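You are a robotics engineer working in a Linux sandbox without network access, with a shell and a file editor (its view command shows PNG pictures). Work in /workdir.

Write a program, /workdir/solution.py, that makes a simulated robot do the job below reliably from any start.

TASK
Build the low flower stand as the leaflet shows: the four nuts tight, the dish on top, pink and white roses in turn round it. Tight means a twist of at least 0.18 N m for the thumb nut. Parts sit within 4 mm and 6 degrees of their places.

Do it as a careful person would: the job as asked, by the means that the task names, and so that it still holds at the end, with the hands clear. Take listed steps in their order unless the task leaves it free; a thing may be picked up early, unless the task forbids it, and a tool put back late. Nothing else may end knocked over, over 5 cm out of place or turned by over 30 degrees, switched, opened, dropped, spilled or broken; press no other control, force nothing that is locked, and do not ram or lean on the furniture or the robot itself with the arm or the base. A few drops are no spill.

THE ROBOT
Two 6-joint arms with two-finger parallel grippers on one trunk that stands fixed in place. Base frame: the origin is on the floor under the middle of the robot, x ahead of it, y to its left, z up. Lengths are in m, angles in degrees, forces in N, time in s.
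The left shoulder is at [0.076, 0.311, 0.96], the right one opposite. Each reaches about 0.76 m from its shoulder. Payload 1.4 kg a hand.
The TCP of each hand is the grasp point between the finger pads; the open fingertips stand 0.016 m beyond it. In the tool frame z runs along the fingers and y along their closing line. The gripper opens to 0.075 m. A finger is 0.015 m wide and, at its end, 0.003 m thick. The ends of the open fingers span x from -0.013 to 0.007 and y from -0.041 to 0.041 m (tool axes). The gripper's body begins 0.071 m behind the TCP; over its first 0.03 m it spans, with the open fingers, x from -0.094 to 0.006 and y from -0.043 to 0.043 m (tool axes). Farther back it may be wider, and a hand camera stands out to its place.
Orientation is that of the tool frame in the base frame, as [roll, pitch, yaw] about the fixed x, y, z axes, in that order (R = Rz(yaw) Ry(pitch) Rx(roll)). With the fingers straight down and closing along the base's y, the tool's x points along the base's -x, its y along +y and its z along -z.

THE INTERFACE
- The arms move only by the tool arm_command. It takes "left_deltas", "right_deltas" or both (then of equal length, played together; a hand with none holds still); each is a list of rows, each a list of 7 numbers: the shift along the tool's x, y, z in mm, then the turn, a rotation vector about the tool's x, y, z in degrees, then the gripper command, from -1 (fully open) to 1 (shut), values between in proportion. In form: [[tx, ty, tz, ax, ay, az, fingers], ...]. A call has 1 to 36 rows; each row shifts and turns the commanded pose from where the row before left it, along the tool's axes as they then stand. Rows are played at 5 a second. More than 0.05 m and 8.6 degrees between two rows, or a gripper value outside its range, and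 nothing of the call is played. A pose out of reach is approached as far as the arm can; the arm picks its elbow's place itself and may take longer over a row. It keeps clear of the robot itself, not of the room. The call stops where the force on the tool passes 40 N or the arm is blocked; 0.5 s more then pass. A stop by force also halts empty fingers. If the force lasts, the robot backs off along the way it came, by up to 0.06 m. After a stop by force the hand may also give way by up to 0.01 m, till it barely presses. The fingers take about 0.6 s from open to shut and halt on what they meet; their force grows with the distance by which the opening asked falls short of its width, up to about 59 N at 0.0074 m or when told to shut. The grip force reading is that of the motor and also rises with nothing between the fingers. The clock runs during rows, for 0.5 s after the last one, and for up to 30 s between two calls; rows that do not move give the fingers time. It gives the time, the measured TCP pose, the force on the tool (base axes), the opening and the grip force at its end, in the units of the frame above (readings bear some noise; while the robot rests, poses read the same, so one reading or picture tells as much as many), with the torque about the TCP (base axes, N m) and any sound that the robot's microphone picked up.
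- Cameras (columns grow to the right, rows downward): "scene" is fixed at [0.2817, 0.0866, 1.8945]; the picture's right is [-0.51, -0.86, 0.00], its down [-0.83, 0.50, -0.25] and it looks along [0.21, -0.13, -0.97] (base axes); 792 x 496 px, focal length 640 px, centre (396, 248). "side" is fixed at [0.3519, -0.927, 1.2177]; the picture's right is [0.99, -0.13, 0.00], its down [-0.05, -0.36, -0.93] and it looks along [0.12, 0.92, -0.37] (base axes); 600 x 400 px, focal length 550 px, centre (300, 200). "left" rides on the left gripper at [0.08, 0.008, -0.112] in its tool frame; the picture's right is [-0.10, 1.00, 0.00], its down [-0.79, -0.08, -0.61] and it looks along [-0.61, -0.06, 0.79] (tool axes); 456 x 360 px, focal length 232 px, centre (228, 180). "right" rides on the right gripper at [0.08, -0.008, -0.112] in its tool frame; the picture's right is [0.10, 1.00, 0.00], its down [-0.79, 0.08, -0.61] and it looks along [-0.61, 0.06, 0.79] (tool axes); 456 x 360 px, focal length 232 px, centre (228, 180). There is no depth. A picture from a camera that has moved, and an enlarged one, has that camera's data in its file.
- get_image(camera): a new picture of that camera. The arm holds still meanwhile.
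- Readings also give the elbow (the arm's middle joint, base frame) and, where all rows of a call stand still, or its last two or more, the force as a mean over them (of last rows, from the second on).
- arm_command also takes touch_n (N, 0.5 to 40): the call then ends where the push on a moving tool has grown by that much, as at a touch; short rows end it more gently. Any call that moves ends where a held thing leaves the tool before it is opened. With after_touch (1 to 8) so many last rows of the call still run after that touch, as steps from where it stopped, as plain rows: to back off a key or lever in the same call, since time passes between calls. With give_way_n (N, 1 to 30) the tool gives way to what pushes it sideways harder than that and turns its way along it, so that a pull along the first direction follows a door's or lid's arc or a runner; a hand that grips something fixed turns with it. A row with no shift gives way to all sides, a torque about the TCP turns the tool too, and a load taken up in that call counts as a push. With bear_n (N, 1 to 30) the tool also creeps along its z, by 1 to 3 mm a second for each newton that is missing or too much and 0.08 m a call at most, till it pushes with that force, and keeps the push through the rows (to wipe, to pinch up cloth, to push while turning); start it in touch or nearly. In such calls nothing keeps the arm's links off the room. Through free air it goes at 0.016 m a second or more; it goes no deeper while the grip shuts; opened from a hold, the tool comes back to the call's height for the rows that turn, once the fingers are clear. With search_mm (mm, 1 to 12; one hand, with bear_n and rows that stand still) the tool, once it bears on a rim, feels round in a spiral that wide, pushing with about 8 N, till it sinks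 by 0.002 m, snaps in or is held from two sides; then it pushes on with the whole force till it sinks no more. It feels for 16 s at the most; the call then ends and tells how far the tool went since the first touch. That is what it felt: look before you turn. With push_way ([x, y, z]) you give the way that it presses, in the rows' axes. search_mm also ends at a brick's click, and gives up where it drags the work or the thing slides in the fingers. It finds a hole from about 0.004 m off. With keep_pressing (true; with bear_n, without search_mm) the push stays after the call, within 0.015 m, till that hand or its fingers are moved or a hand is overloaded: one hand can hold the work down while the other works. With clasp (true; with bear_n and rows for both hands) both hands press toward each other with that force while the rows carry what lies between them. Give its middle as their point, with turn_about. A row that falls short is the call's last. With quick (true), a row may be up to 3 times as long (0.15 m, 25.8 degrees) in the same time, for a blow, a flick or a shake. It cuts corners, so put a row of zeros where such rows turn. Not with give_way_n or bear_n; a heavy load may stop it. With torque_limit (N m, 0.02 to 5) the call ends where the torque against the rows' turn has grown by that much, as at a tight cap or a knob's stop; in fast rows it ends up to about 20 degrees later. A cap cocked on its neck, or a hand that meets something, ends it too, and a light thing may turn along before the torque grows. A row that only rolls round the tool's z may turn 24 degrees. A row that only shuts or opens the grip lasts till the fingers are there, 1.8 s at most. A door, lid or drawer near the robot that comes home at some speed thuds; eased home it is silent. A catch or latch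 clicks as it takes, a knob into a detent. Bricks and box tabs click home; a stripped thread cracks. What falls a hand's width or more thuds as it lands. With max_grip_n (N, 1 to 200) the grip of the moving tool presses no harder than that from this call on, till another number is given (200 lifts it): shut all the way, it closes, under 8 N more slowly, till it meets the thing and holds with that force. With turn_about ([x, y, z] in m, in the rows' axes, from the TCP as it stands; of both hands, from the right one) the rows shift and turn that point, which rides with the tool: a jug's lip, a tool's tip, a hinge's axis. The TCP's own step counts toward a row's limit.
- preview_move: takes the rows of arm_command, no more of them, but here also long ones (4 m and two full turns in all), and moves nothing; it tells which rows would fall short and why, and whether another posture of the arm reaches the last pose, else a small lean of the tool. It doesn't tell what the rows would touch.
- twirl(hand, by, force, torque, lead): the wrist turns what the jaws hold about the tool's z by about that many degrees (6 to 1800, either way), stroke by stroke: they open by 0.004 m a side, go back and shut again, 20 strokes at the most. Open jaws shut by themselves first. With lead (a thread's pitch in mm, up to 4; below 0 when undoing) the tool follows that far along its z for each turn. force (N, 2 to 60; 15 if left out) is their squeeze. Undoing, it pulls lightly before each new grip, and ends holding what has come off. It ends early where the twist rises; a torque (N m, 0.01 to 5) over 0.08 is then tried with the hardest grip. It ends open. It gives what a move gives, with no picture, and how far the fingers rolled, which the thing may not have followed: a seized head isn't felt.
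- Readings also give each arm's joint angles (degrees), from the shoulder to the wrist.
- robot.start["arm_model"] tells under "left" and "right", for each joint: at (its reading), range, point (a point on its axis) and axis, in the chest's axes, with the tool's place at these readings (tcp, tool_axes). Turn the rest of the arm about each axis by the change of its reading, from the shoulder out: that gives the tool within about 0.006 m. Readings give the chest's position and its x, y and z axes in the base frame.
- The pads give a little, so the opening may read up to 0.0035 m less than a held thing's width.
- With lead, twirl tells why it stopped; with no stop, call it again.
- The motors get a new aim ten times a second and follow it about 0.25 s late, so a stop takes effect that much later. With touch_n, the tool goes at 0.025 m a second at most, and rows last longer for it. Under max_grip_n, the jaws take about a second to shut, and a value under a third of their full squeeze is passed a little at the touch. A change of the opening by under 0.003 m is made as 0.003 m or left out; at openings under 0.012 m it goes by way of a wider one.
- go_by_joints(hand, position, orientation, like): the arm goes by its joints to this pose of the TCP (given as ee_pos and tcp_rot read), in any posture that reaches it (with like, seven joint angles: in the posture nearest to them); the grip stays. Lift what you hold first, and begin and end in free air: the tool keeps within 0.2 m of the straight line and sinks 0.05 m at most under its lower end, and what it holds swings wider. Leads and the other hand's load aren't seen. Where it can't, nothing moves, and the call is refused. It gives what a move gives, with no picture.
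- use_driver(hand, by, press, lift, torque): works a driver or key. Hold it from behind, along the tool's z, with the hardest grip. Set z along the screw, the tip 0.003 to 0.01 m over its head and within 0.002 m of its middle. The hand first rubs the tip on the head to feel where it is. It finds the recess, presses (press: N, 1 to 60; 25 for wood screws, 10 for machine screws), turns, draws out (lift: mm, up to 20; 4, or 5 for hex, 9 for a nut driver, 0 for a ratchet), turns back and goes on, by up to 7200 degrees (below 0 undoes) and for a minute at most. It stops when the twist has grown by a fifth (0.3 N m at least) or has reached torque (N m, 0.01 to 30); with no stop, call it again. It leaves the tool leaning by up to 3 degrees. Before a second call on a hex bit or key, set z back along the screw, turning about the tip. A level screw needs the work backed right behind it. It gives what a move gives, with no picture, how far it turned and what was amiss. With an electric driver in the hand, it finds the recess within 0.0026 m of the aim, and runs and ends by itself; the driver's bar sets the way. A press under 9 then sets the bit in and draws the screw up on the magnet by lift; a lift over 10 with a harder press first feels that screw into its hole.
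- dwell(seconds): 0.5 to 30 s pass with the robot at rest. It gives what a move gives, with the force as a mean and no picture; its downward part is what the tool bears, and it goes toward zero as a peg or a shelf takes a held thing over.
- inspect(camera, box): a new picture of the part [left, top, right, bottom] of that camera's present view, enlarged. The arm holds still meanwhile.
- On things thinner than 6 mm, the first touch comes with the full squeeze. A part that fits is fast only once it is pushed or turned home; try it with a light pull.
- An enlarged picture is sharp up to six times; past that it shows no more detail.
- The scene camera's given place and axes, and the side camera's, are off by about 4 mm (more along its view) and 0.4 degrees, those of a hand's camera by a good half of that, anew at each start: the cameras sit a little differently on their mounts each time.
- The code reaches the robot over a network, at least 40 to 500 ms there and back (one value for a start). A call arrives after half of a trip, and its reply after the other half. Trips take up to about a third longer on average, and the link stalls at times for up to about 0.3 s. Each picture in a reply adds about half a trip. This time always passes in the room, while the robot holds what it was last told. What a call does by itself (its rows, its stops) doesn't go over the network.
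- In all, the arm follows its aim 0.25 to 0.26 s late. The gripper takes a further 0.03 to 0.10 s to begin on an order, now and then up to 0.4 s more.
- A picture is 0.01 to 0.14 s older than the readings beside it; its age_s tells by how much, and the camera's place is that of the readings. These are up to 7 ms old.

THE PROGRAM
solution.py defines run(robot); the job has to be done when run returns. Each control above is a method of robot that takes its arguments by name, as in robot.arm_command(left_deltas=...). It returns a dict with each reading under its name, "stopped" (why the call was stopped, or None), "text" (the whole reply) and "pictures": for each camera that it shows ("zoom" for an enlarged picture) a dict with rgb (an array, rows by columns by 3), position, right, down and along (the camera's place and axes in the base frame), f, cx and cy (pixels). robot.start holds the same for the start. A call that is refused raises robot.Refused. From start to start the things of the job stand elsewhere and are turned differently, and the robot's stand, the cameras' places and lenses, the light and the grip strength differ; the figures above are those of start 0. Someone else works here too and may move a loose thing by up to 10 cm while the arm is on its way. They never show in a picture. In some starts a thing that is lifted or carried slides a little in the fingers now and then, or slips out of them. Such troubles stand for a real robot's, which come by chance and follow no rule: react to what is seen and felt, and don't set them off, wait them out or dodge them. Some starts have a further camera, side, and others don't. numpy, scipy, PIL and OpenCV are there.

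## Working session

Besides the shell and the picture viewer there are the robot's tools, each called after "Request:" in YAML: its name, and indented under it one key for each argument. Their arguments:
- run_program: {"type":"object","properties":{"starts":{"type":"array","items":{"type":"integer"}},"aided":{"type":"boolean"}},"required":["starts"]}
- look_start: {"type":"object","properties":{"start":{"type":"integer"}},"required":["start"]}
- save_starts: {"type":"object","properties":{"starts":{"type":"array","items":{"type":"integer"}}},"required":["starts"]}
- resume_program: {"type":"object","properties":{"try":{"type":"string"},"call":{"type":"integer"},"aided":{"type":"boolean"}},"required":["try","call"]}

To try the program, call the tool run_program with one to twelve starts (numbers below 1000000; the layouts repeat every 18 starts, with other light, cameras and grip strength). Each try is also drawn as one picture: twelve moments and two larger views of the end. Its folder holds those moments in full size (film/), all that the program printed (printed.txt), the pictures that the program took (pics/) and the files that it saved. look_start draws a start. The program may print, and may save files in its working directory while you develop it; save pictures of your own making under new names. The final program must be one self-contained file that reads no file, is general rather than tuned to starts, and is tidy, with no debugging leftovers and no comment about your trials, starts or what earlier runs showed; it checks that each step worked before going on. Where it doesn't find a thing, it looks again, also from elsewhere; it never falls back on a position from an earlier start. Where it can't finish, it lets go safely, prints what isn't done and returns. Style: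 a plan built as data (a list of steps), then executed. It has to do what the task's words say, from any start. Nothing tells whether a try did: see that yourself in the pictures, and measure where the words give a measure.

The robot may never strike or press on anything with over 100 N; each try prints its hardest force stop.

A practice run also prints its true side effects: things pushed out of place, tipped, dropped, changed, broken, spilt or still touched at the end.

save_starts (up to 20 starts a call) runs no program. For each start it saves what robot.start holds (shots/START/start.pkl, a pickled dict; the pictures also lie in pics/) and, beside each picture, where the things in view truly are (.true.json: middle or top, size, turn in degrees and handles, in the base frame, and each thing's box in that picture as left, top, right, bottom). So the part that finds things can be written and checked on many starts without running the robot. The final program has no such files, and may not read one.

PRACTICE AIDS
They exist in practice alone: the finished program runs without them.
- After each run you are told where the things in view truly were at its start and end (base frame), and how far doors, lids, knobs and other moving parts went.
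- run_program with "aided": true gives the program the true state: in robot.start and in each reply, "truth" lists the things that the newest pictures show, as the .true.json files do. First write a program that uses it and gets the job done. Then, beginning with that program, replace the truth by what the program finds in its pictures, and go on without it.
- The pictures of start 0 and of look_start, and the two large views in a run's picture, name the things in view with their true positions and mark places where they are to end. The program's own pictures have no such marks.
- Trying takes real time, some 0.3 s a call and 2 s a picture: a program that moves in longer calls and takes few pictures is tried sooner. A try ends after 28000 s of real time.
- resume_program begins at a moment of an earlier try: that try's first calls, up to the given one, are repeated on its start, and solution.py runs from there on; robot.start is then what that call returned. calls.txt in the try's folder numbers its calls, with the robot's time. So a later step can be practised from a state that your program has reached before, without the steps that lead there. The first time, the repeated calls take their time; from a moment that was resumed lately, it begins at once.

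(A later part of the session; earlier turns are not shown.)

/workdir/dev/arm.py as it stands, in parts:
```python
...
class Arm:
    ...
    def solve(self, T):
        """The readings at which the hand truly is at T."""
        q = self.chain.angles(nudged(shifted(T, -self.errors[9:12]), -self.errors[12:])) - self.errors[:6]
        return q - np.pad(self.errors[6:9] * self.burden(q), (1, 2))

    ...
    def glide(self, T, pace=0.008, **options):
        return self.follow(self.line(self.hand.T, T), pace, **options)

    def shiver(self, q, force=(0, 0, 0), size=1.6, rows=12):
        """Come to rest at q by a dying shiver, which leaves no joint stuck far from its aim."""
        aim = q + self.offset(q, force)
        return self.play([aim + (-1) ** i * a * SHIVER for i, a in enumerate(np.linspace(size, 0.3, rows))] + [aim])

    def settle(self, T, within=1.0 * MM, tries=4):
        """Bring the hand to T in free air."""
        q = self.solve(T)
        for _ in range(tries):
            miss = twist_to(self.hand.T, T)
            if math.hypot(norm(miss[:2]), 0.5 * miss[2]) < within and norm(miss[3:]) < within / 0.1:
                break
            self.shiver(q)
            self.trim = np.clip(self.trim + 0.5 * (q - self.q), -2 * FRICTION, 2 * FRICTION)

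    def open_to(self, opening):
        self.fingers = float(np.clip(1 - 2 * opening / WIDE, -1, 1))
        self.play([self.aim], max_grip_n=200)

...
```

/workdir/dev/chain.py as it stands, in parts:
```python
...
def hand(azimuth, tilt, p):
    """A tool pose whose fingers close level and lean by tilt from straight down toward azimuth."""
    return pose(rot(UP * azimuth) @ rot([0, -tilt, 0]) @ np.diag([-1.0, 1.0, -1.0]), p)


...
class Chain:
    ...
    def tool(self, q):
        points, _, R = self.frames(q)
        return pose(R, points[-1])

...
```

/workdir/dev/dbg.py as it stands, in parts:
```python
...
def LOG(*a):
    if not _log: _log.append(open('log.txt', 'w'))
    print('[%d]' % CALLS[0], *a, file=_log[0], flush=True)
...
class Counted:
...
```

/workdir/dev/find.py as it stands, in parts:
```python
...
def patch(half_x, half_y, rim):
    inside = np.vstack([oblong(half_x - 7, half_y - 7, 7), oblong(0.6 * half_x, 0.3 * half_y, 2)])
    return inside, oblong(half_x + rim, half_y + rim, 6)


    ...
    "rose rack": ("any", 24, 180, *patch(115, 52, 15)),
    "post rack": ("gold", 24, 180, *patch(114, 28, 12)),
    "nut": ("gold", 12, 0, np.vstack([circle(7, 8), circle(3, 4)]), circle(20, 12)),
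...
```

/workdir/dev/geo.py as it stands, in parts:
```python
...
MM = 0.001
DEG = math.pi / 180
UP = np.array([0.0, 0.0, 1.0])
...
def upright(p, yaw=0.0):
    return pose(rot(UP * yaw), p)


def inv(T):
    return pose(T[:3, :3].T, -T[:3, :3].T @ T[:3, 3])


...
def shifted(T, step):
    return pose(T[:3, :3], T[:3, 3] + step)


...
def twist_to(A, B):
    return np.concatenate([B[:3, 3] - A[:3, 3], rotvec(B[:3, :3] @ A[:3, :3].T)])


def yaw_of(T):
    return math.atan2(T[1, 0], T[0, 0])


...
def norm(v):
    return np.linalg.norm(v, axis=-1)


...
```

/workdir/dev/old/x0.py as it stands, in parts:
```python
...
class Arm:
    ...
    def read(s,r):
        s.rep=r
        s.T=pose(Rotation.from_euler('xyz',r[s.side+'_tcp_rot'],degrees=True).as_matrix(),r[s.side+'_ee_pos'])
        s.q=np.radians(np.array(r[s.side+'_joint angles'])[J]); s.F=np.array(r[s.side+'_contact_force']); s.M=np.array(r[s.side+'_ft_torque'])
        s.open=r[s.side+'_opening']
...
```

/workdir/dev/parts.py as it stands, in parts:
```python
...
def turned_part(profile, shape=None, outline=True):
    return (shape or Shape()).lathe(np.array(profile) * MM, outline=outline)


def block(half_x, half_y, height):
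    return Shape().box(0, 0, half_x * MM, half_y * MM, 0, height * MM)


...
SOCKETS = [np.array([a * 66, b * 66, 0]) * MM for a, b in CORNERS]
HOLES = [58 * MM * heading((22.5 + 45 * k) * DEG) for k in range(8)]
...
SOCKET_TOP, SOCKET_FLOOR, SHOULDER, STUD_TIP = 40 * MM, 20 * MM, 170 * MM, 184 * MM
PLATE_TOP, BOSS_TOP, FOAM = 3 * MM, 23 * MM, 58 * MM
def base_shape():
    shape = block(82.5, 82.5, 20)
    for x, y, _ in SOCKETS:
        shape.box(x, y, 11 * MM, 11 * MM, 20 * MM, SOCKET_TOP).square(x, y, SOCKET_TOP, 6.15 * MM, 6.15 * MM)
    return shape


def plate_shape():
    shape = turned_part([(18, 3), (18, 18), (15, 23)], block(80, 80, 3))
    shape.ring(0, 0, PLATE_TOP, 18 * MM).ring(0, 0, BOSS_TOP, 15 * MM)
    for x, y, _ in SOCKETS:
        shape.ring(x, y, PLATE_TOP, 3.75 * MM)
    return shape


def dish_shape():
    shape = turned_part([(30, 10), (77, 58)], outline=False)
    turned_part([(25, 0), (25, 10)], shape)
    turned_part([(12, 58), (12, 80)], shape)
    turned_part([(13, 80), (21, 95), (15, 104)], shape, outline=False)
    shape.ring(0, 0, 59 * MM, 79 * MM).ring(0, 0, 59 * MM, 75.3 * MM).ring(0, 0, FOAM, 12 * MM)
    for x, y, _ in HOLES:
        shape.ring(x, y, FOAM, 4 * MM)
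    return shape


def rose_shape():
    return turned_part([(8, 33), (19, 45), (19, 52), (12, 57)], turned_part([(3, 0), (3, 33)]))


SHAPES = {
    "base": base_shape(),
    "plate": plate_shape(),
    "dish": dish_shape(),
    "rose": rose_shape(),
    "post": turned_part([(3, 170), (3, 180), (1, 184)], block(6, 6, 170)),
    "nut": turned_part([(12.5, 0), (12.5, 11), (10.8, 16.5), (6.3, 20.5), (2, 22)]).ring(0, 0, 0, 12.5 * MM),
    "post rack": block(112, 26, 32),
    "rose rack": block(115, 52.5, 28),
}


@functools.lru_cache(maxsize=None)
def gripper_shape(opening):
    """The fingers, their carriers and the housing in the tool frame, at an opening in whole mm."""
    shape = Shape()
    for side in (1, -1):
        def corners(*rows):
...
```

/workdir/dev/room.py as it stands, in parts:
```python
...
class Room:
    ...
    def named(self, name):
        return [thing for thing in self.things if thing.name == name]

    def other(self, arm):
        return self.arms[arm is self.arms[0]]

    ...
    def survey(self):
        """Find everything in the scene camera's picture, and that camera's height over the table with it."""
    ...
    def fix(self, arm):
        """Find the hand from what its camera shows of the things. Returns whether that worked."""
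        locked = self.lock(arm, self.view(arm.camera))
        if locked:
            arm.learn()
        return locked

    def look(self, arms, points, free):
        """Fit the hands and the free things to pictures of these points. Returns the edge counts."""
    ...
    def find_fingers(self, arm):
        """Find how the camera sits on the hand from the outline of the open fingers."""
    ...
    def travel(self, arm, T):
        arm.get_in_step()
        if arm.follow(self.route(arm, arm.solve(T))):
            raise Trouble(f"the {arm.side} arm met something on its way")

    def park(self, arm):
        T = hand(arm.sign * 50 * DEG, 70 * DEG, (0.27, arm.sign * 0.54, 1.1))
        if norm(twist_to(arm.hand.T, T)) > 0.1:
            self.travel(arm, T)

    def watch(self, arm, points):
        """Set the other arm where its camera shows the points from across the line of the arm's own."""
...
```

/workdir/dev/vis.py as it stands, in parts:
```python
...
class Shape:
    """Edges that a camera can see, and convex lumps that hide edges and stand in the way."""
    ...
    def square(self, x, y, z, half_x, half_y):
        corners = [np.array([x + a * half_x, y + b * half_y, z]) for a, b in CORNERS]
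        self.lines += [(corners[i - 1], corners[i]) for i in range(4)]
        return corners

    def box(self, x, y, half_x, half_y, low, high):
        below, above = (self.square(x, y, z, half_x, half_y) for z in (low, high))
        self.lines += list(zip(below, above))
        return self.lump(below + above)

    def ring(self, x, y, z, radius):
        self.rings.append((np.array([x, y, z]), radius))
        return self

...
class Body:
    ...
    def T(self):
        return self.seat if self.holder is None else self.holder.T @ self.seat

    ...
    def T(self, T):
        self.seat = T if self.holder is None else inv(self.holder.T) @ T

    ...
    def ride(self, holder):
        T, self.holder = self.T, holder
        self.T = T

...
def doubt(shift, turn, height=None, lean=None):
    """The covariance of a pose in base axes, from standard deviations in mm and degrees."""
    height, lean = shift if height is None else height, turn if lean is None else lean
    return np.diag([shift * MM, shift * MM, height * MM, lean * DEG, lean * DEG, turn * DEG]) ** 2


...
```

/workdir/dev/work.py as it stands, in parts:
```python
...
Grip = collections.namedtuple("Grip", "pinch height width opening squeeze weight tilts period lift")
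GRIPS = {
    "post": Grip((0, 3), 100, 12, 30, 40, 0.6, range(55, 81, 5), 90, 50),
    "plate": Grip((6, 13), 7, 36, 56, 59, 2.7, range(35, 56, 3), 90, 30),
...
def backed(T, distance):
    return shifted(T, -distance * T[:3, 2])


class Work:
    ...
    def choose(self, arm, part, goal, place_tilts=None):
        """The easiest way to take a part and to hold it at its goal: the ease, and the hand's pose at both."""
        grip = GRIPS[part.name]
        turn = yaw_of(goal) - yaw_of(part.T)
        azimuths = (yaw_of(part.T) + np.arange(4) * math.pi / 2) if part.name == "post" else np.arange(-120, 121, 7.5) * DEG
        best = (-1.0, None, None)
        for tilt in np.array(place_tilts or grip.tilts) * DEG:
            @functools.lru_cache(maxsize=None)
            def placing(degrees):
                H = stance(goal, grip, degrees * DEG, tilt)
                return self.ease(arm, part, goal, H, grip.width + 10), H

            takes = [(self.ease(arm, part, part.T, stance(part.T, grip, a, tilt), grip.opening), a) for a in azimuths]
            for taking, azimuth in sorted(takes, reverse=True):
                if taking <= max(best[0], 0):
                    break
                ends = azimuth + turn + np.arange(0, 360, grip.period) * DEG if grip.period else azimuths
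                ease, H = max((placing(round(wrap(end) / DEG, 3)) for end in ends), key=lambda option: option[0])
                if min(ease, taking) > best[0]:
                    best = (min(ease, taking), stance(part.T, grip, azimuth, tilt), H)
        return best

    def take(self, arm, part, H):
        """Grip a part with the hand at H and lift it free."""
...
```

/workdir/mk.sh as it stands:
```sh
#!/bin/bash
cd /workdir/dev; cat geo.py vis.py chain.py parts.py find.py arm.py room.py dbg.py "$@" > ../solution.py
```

View /tmp/a.png

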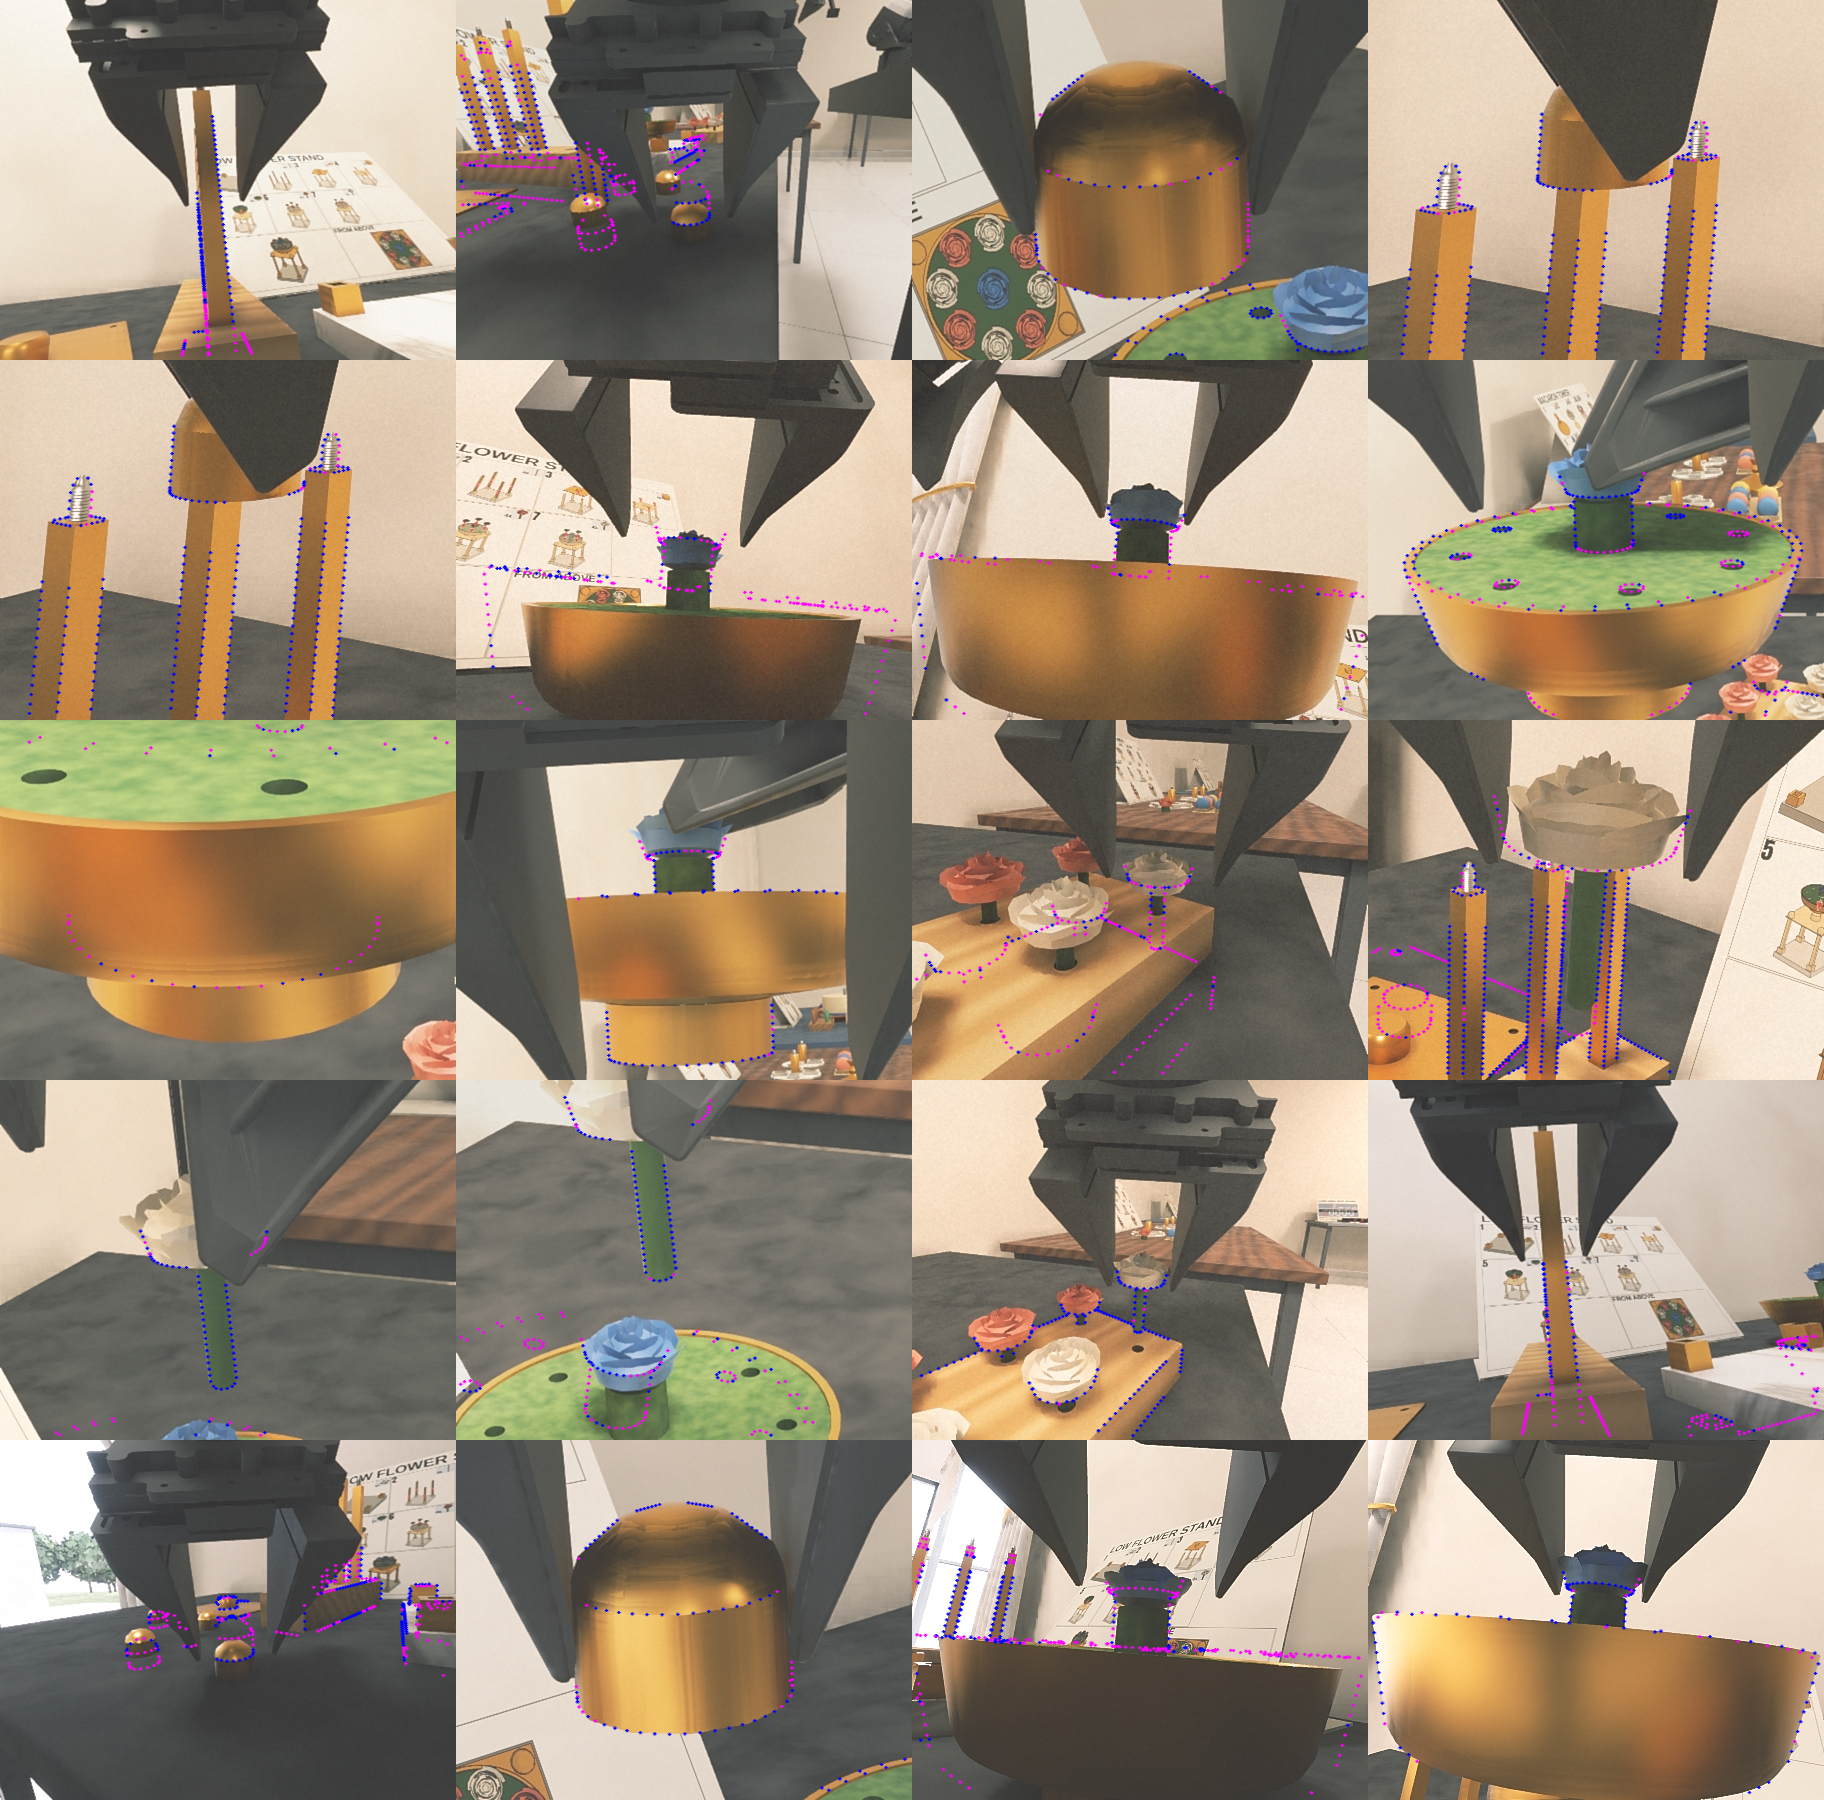

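```bash
cd /workdir/dev; python3 - <<'E'
s=open('parts.py').read()
a=s.index('def plate_shape');b=s.index('@functools.lru_cache')
s=s[:a]+'''def plate_shape():
    shape = turned_part([(18, 3), (18, 18.5), (14.7, 23)], block(80, 80, 3))
    shape.ring(0, 0, PLATE_TOP, 18 * MM).ring(0, 0, BOSS_TOP, 14.7 * MM)
    for x, y, _ in SOCKETS:
        shape.ring(x, y, PLATE_TOP, 3.75 * MM)
    return shape


def dish_shape():
    shape = Shape()
    for profile in ([(33.8, 0), (33.8, 21)], [(62, 22), (68.7, 28), (79.1, 58)], [(12, 58), (12, 80.7)],
                    [(14.8, 80.7), (17.8, 88.5)]):
        turned_part(profile, shape)
    turned_part([(17.8, 88.5), (20, 95), (10, 104)], shape, outline=False)
    for radius, z in ((33.8, 0), (79.2, 58.7), (75.7, 58.7), (12, 58), (14.8, 80.7)):
        shape.ring(0, 0, z * MM, radius * MM)
    for x, y, _ in HOLES:
        shape.ring(x, y, FOAM, 4 * MM)
    return shape


def rose_shape():
    shape = turned_part([(14.6, 36.6), (16.3, 43)], turned_part([(3.3, 0.5), (3.3, 36.6)]))
    turned_part([(16.3, 43), (19, 49), (10, 57)], shape, outline=False)
    return shape.ring(0, 0, 0, 2.7 * MM).ring(0, 0, 36.6 * MM, 14.6 * MM)


def nut_shape():
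    shape = turned_part([(12.4, 0), (12.4, 13.3), (10.9, 16.8), (6.4, 20.6), (2, 22)])
    return shape.ring(0, 0, 0, 12.4 * MM).ring(0, 0, 13.3 * MM, 12.4 * MM)


def post_shape():
    shape = Shape().box(0, 0, 6 * MM, 6 * MM, 1 * MM, SHOULDER)
    shape.square(0, 0, 0, 5 * MM, 5 * MM)
    return turned_part([(2.9, 170), (2.9, 180), (0.8, 184)], shape)


SHAPES = {"base": base_shape(), "plate": plate_shape(), "dish": dish_shape(), "rose": rose_shape(), "nut": nut_shape(),
          "post": post_shape(), "post rack": block(110, 30, 41), "rose rack": block(115.5, 52.7, 28)}


'''+s[b:]
open('parts.py','w').write(s)
s=open('find.py').read()
s=s.replace('"post rack": ("gold", 24, 180, *patch(114, 28, 12))','"post rack": ("gold", 32, 180, *patch(112, 31, 12))')
open('find.py','w').write(s)
s=open('work.py').read()
s=s.replace('"post": Grip((0, 3), 100, 12, 30, 40, 0.6, range(55, 81, 5), 90, 50)','"post": Grip((0, 3), 82, 12, 30, 40, 0.6, range(61, 77, 3), 90, 48)')
s+='''
    def sight(self, arm, points):
        """Measure the held part against the things round these points, from both hands."""
        self.room.look([arm, self.room.other(arm)], points, {arm.held: doubt(1.2, 1.0)})

    def hover(self, arm, T, points, within):
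        """Bring the held part to T, in free air, by what both hands' cameras show."""
        part = arm.held
        for attempt in range(6):
            if attempt == 0:
                arm.glide(T @ inv(part.seat))
            arm.settle(T @ inv(part.seat), within, centre=part.seat)
            self.sight(arm, points)
            miss = twist_to(part.T, T)
            LOG('hover', miss / U, arm.trim / DEG)
            if norm(miss[:2]) < within and abs(miss[2]) < 1.5 * MM and norm(miss[3:]) < 1 * DEG:
                break
'''
open('work.py','w').write(s)
s=open('arm.py').read()
s=s.replace("def settle(self, T, within=1.0 * MM, tries=4):","def settle(self, T, within=1.0 * MM, tries=4, centre=np.eye(4)):").replace("            miss = twist_to(self.hand.T, T)\n","            miss = twist_to(self.hand.T @ centre, T @ centre)\n            LOG('   settle', miss / U)\n").replace("norm(miss[3:]) < within / 0.1","norm(miss[3:]) < 0.7 * DEG")
open('arm.py','w').write(s)
E
cat >> dbg.py <<'E'
def checkpoint(w):
    room = w.room; r = room.robot
    room.robot = None
    for a in room.arms: a.robot = None; a.reply = None
    shapes = {}
    for t in room.things: shapes[t] = t.shape; t.shape = None
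    class P(pickle.Pickler):
        def persistent_id(s, o): return o.__name__ if isinstance(o, type) and o.__name__ in ('Work', 'Room', 'Arm', 'Body', 'View', 'Chain', 'Shape') else None
        def reducer_override(s, o):
            if type(o).__name__ in ('Work', 'Room', 'Arm', 'Body', 'View', 'Chain', 'Shape'): return (object.__new__, (type(o),), {k: v for k, v in o.__dict__.items() if k not in ('views',)})
            return NotImplemented
    with open('ck%d.pkl' % CALLS[0], 'wb') as f: P(f).dump(w)
    room.robot = r
    for a in room.arms: a.robot = r
    for t in room.things: t.shape = shapes[t]
    LOG('CHECKPOINT')
def restore(robot, run, call):
    import glob
    class Un(pickle.Unpickler):
        def persistent_load(s, n): return globals()[n]
    w = Un(open(glob.glob('/workdir/runs/%s*/ck%d.pkl' % (run, call))[0], 'rb')).load(); CALLS[0] = call
    w.room.robot = robot
    for a in w.room.arms: a.robot = robot
    for t in w.room.things: t.shape = SHAPES[t.name]
    return w
def begin(robot):
    w=Work(robot);room=w.room
    for a in room.arms: room.park(a); room.find_fingers(a)
    room.survey()
    for a in room.arms:
        for az,tilt,p in ((0,25,(.36,.26,1.05)),(-30,45,(.42,.2,1.04))):
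            room.travel(a,hand(a.sign*az*DEG,tilt*DEG,np.array(p)*[1,a.sign,1]));room.fix(a)
        room.park(a)
    return w
def around(p,r,lo,hi): return p+np.array([(x,y,z) for x in(-r,r) for y in(-r,r) for z in(lo,hi)])
E
cat > e3.py <<'E'
def run(robot):
    robot=Counted(robot);t=time.time()
    w=begin(robot);room=w.room;L,R=room.arms;base=room.named('base')[0];arm=L
    for k in (3,0,2,1):
        checkpoint(w)
        part=min([p for p in room.named('post') if p.holder is not base],key=lambda b:b.p[0])
        goal=base.T@upright(SOCKETS[k]+UP*SOCKET_FLOOR)
        e,H,H2=w.choose(arm,part,goal);LOG('ease',e,H[:3,2],H2[:3,2])
        w.take(arm,part,H);goal=upright(goal[:3,3],yaw_of(H2@inv(part.seat)))
        goal=upright(goal[:3,3],yaw_of(base.T)+round((yaw_of(goal)-yaw_of(base.T))/(math.pi/2))*math.pi/2)
        mouth=shifted(goal,UP*.02)
        room.travel(arm,shifted(mouth,UP*.015)@inv(part.seat))
        room.watch(arm,np.array([mouth[:3,3],mouth[:3,3]+UP*.05]))
        pts=around(mouth[:3,3],.02,-.02,.06)
        w.sight(arm,pts);LOG('first',twist_to(part.T,shifted(mouth,UP*.015))/U)
        for peck in range(4):
            w.hover(arm,shifted(mouth,UP*.003),pts,.5*MM)
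            arm.glide(shifted(mouth,-UP*.005)@inv(part.seat),.003);LOG('down',twist_to(mouth,part.T)/U,arm.wrench)
            arm.shiver(arm.solve(shifted(mouth,-UP*.005)@inv(part.seat)));LOG('shiver',twist_to(mouth,part.T)/U,arm.wrench)
            if part.p[2]<mouth[2,3]-.002: break
        for z in (12,20,26):
            arm.glide(shifted(mouth,-UP*z*MM)@inv(part.seat),.003);arm.shiver(arm.solve(shifted(mouth,-UP*z*MM)@inv(part.seat)));LOG('deeper',z,twist_to(mouth,part.T)/U,arm.wrench)
        for F in (3,8,14):
            q=arm.q.copy();arm.shiver(q,force=-F*UP);LOG('press',F,twist_to(mouth,part.T)/U,arm.wrench)
        arm.shiver(arm.q.copy())
        w.sight(arm,pts);LOG('seen',twist_to(mouth,part.T)/U)
        arm.open_to(.03);part.ride(base);arm.held=None;arm.load=0
        arm.glide(backed(arm.hand.T,.05))
        room.look([R],around(mouth[:3,3],.02,-.02,.17),{part:doubt(.3,1,2,1)});LOG('end',twist_to(mouth,part.T)/U)
        LOG(time.time()-t)
    checkpoint(w)
E
cd ..; ./mk.sh work.py e3.py
```

```text
(no output)
```

Request:
run_program:
  starts: [0]

```text
start 0: the program crashed; ended at 188 s after 76 calls; force stops 0; side effects: frame post is still touched; picture: runs/013_start0/film.png
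truly, at the start (base frame, m): gilt post middle [0.706, 0.147, 0.84], turned -105.0 degrees; gilt post middle [0.654, 0.161, 0.84], turned -105.0 degrees; gilt post middle [0.601, 0.175, 0.84], turned -105.0 degrees; gilt post middle [0.549, 0.188, 0.84], turned -105.0 degrees; gilt top plate middle [0.651, 0.359, 0.751], turned -97.0 degrees; flower dish middle [0.657, -0.215, 0.792], turned -105.0 degrees; pink silk rose middle [0.425, -0.165, 0.776], turned -79.0 degrees; white silk rose middle [0.367, -0.176, 0.776], turned -79.0 degrees; pink silk rose middle [0.437, -0.223, 0.776], turned -79.0 degrees; white silk rose middle [0.378, -0.235, 0.776], turned -79.0 degrees; pink silk rose middle [0.449, -0.282, 0.776], turned -79.0 degrees; white silk rose middle [0.39, -0.294, 0.776], turned -79.0 degrees; pink silk rose middle [0.461, -0.341, 0.776], turned -79.0 degrees; white silk rose middle [0.402, -0.353, 0.776], turned -79.0 degrees; thumb nut middle [0.398, 0.273, 0.751], turned -77.0 degrees; thumb nut middle [0.508, 0.386, 0.751], turned -116.0 degrees
truly, at the end (base frame, m): gilt post middle [0.706, 0.147, 0.84], turned -105.0 degrees; gilt post middle [0.654, 0.161, 0.84], turned -105.0 degrees; gilt post middle [0.601, 0.175, 0.84], turned -105.0 degrees; gilt post middle [0.33, 0.038, 0.857], turned 127.0 degrees; gilt top plate middle [0.651, 0.359, 0.751], turned -97.0 degrees; flower dish middle [0.657, -0.215, 0.792], turned -105.0 degrees; pink silk rose middle [0.425, -0.165, 0.776], turned -79.0 degrees; white silk rose middle [0.367, -0.176, 0.776], turned -79.0 degrees; pink silk rose middle [0.437, -0.223, 0.776], turned -79.0 degrees; white silk rose middle [0.378, -0.235, 0.776], turned -79.0 degrees; pink silk rose middle [0.449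, -0.282, 0.776], turned -79.0 degrees; white silk rose middle [0.39, -0.294, 0.776], turned -79.0 degrees; pink silk rose middle [0.461, -0.341, 0.776], turned -79.0 degrees; white silk rose middle [0.402, -0.353, 0.776], turned -79.0 degrees; thumb nut middle [0.398, 0.273, 0.751], turned -77.0 degrees; thumb nut middle [0.508, 0.386, 0.751], turned -116.0 degrees
solution.py:43: RuntimeWarning: overflow encountered in matmul
  return pose(T[:3, :3].T, -T[:3, :3].T @ T[:3, 3])
solution.py:767: RuntimeWarning: invalid value encountered in matmul
  step = inv(here) @ self.chain.tool(self.aim + (aim - self.aim) * k / n)
solution.py:769: RuntimeWarning: invalid value encountered in matmul
  here = here @ step
Traceback (most recent call last):
  File "solution.py", line 1254, in run
    arm.glide(shifted(mouth,-UP*.005)@inv(part.seat),.003);LOG('down',twist_to(mouth,part.T)/U,arm.wrench)
    ~~~~~~~~~^^^^^^^^^^^^^^^^^^^^^^^^^^^^^^^^^^^^^^^^^^^^^
  File "solution.py", line 808, in glide
    return self.follow(self.line(self.hand.T, T), pace, **options)
           ~~~~~~~~~~~^^^^^^^^^^^^^^^^^^^^^^^^^^^^^^^^^^^^^^^^^^^^
  File "solution.py", line 800, in follow
    return self.play([q + self.offset(q, force) + lead for q, lead in zip(qs[1:], ahead)], **options)
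           ~~~~~~~~~^^^^^^^^^^^^^^^^^^^^^^^^^^^^^^^^^^^^^^^^^^^^^^^^^^^^^^^^^^^^^^^^^^^^^^^^^^^^^^^^^
  File "solution.py", line 765, in play
    n = int(max(norm(steps[:3]) / 0.042, norm(steps[3:]) / (7.5 * DEG))) + 1
        ~~~^^^^^^^^^^^^^^^^^^^^^^^^^^^^^^^^^^^^^^^^^^^^^^^^^^^^^^^^^^^^^
ValueError: cannot convert float NaN to integer
```

```bash
cd /workdir/dev; python3 - <<'E'
s=open('arm.py').read()
s=s.replace('''                step = inv(here) @ self.chain.tool(self.aim + (aim - self.aim) * k / n)
''','''                there = self.chain.tool(self.aim + (aim - self.aim) * k / n)
                step, here = inv(here) @ there, there
''').replace("                here = here @ step\n","")
open('arm.py','w').write(s)
E
cd ../runs/013_start0; tail -n +36 log.txt | grep -v route | cut -c1-200 | head -70
```

```text
[30]    settle [ 0.69 -0.91  1.45  0.02 -0.32 -0.09]
[31]    settle [-0.09 -0.23  0.33  0.01 -0.    0.03]
[31] settle miss [-0.09 -0.23  0.33  0.01 -0.    0.03] [-0.15 -0.26 -0.04 -0.12  0.07  0.09]
[32] shut 0.0114 37.3 [-0.58 -0.04 -0.17 -0.01  0.11  0.03]
[33] lift miss [-0.54  0.1  -2.3   0.01  0.17 -0.11] 0.0114
[34]   !! arm_command None {'left hand out of reach, approached as far as the arm can': 'row 28 (row 28: joint 4 at its end (1 is at the shoulder); short by 0.004 m and 4.0 degrees)'}
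[35] watch 0.08 1.67 [ 0.56 -0.12  0.89]
[38] lock left 0 0 [0. 0. 0. 0. 0. 0.]
[38] lock right 309 299 [-1.42 -1.09 -4.92 -0.38  0.31 -0.1 ]
[38] look [('post', [(0, 0), (0, 0)], array([ 0.,  0.,  0.,  0.,  0., -0.]))]
[38] first [ 250.48 -132.1    12.31  -18.52   22.11  -34.45]
[40]    settle [ 245.85 -133.88    0.71  -17.73   22.11  -34.66]
[41]    settle [ 244.73 -132.25   -1.26  -17.87   22.48  -34.75]
[42]    settle [ 249.31 -136.35    3.38  -17.64   21.01  -34.81]
[43]    settle [ 251.02 -138.57    4.77  -18.01   20.8   -34.91]
[46] lock left 0 0 [0. 0. 0. 0. 0. 0.]
[46] lock right 333 285 [-0.24  0.99 -0.15 -0.02  0.02  0.13]
[46] look [('post', [(0, 0), (0, 0)], array([-0.,  0.,  0.,  0.,  0., -0.]))]
[46] hover [ 250.31 -137.64    4.54  -17.74   20.84  -34.85] [ 0.5  1.6 -1.2  1.3  0.7  0.9]
[46]    settle [ 250.31 -137.64    4.54  -17.74   20.84  -34.85]
[47]    settle [ 251.15 -138.93    4.14  -18.02   20.69  -34.82]
[48]    settle [ 250.65 -138.37    4.24  -17.87   20.77  -34.78]
[49]    settle [ 250.86 -137.78    4.24  -17.79   20.82  -34.77]
[52] lock left 0 0 [0. 0. 0. 0. 0. 0.]
[52] lock right 332 288 [-0.07  0.53 -0.35 -0.02  0.01  0.07]
[52] look [('post', [(0, 0), (0, 0)], array([-0., -0., -0.,  0., -0.,  0.]))]
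[52] hover [ 251.41 -138.4     4.37  -17.97   20.83  -34.71] [ 0.5  1.6 -1.2  1.3  0.7  0.9]
[52]    settle [ 251.41 -138.4     4.37  -17.97   20.83  -34.71]
[53]    settle [ 251.66 -138.72    4.83  -18.01   20.68  -34.82]
[54]   !! arm_command None {'left hand out of reach, approached as far as the arm can': 'row 2 (row 2: joint 4 at its end (1 is at the shoulder); short by 0.004 m and 1.0 degrees)'}
[54]    settle [ 251.66 -137.07    4.67  -17.49   20.41  -34.83]
[55]    settle [ 252.07 -139.02    6.23  -18.01   20.69  -34.82]
[58] lock left 0 0 [0. 0. 0. 0. 0. 0.]
[58] lock right 332 291 [-0.06  0.37 -0.36 -0.    0.01  0.07]
[58] look [('post', [(0, 0), (0, 0)], array([ 0.,  0.,  0.,  0., -0., -0.]))]
[58] hover [ 253.21 -139.06    6.69  -18.02   20.57  -34.74] [ 0.5  1.6 -1.2  1.3  0.7  0.9]
[58]    settle [ 253.21 -139.06    6.69  -18.02   20.57  -34.74]
[59]    settle [ 252.83 -138.25    6.45  -18.04   20.78  -34.73]
[60]    settle [ 253.09 -139.66    6.65  -18.21   20.68  -34.86]
[61]    settle [ 253.56 -139.38    6.32  -18.2    20.58  -34.68]
[64] lock left 0 0 [0. 0. 0. 0. 0. 0.]
[64] lock right 328 279 [-0.09  0.34 -0.38 -0.01  0.02  0.06]
[64] look [('post', [(0, 0), (0, 0)], array([ 0.,  0.,  0., -0., -0.,  0.]))]
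[64] hover [ 252.92 -139.16    6.22  -18.07   20.66  -34.74] [ 0.5  1.6 -1.2  1.3  0.7  0.9]
[64]    settle [ 252.92 -139.16    6.22  -18.07   20.66  -34.74]
[65]    settle [ 253.22 -138.84    6.42  -18.07   20.66  -34.74]
[66]    settle [ 253.53 -138.42    6.45  -18.11   20.74  -34.75]
[67]    settle [ 253.12 -138.25    5.92  -17.99   20.7   -34.72]
[70] lock left 0 0 [0. 0. 0. 0. 0. 0.]
[70] lock right 330 286 [-0.09  0.28 -0.37  0.    0.03  0.06]
[70] look [('post', [(0, 0), (0, 0)], array([0., 0., 0., 0., 0., 0.]))]
[70] hover [ 253.82 -138.84    6.25  -18.15   20.73  -34.57] [ 0.5  1.6 -1.2  1.3  0.7  0.9]
[70]    settle [ 253.82 -138.84    6.25  -18.15   20.73  -34.57]
[71]    settle [ 253.22 -139.05    6.02  -18.07   20.66  -34.74]
[72]    settle [ 253.4  -138.58    5.83  -18.03   20.69  -34.55]
[73]    settle [ 253.72 -138.45    6.15  -18.08   20.77  -34.55]
[76] lock left 0 0 [0. 0. 0. 0. 0. 0.]
[76] lock right 336 283 [-0.05  0.24 -0.38  0.    0.02  0.04]
[76] look [('post', [(0, 0), (0, 0)], array([ 0.,  0., -0.,  0., -0., -0.]))]
[76] hover [ 254.07 -138.39    5.42  -18.04   20.67  -34.64] [ 0.5  1.6 -1.2  1.3  0.7  0.9]
```

```bash
cd /workdir; ./mk.sh work.py e3.py
```

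```text
(no output)
```

Request:
run_program:
  starts: [0]

```text
start 0: the program crashed; ended at 696 s after 231 calls; force stops 0; side effects: none; picture: runs/014_start0/film.png
truly, at the start (base frame, m): gilt post middle [0.706, 0.147, 0.84], turned -105.0 degrees; gilt post middle [0.654, 0.161, 0.84], turned -105.0 degrees; gilt post middle [0.601, 0.175, 0.84], turned -105.0 degrees; gilt post middle [0.549, 0.188, 0.84], turned -105.0 degrees; gilt top plate middle [0.651, 0.359, 0.751], turned -97.0 degrees; flower dish middle [0.657, -0.215, 0.792], turned -105.0 degrees; pink silk rose middle [0.425, -0.165, 0.776], turned -79.0 degrees; white silk rose middle [0.367, -0.176, 0.776], turned -79.0 degrees; pink silk rose middle [0.437, -0.223, 0.776], turned -79.0 degrees; white silk rose middle [0.378, -0.235, 0.776], turned -79.0 degrees; pink silk rose middle [0.449, -0.282, 0.776], turned -79.0 degrees; white silk rose middle [0.39, -0.294, 0.776], turned -79.0 degrees; pink silk rose middle [0.461, -0.341, 0.776], turned -79.0 degrees; white silk rose middle [0.402, -0.353, 0.776], turned -79.0 degrees; thumb nut middle [0.398, 0.273, 0.751], turned -77.0 degrees; thumb nut middle [0.508, 0.386, 0.751], turned -116.0 degrees
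truly, at the end (base frame, m): gilt post middle [0.706, 0.147, 0.84], turned -105.0 degrees; gilt post middle [0.654, 0.161, 0.84], turned -105.0 degrees; gilt post middle [0.601, 0.175, 0.84], turned -105.0 degrees; gilt post middle [0.381, 0.032, 0.746], turned -137.0 degrees; gilt top plate middle [0.651, 0.359, 0.751], turned -97.0 degrees; flower dish middle [0.657, -0.215, 0.792], turned -105.0 degrees; pink silk rose middle [0.425, -0.165, 0.776], turned -79.0 degrees; white silk rose middle [0.367, -0.176, 0.776], turned -79.0 degrees; pink silk rose middle [0.437, -0.223, 0.776], turned -79.0 degrees; white silk rose middle [0.378, -0.235, 0.776], turned -79.0 degrees; pink silk rose middle [0.449, -0.282, 0.776], turned -79.0 degrees; white silk rose middle [0.39, -0.294, 0.776], turned -79.0 degrees; pink silk rose middle [0.461, -0.341, 0.776], turned -79.0 degrees; white silk rose middle [0.402, -0.353, 0.776], turned -79.0 degrees; thumb nut middle [0.398, 0.273, 0.751], turned -77.0 degrees; thumb nut middle [0.508, 0.386, 0.751], turned -116.0 degrees
Traceback (most recent call last):
  File "solution.py", line 1245, in run
    w.take(arm,part,H);goal=upright(goal[:3,3],yaw_of(H2@inv(part.seat)))
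    ~~~~~~^^^^^^^^^^^^
  File "solution.py", line 1204, in take
    room.travel(arm, backed(H, 0.05))
    ~~~~~~~~~~~^^^^^^^^^^^^^^^^^^^^^^
  File "solution.py", line 1017, in travel
    if arm.follow(self.route(arm, arm.solve(T))):
                  ~~~~~~~~~~^^^^^^^^^^^^^^^^^^^
  File "solution.py", line 1013, in route
    raise Trouble(f"the {arm.side} arm finds no clear way")
<run_path>.Trouble: the left arm finds no clear way
```

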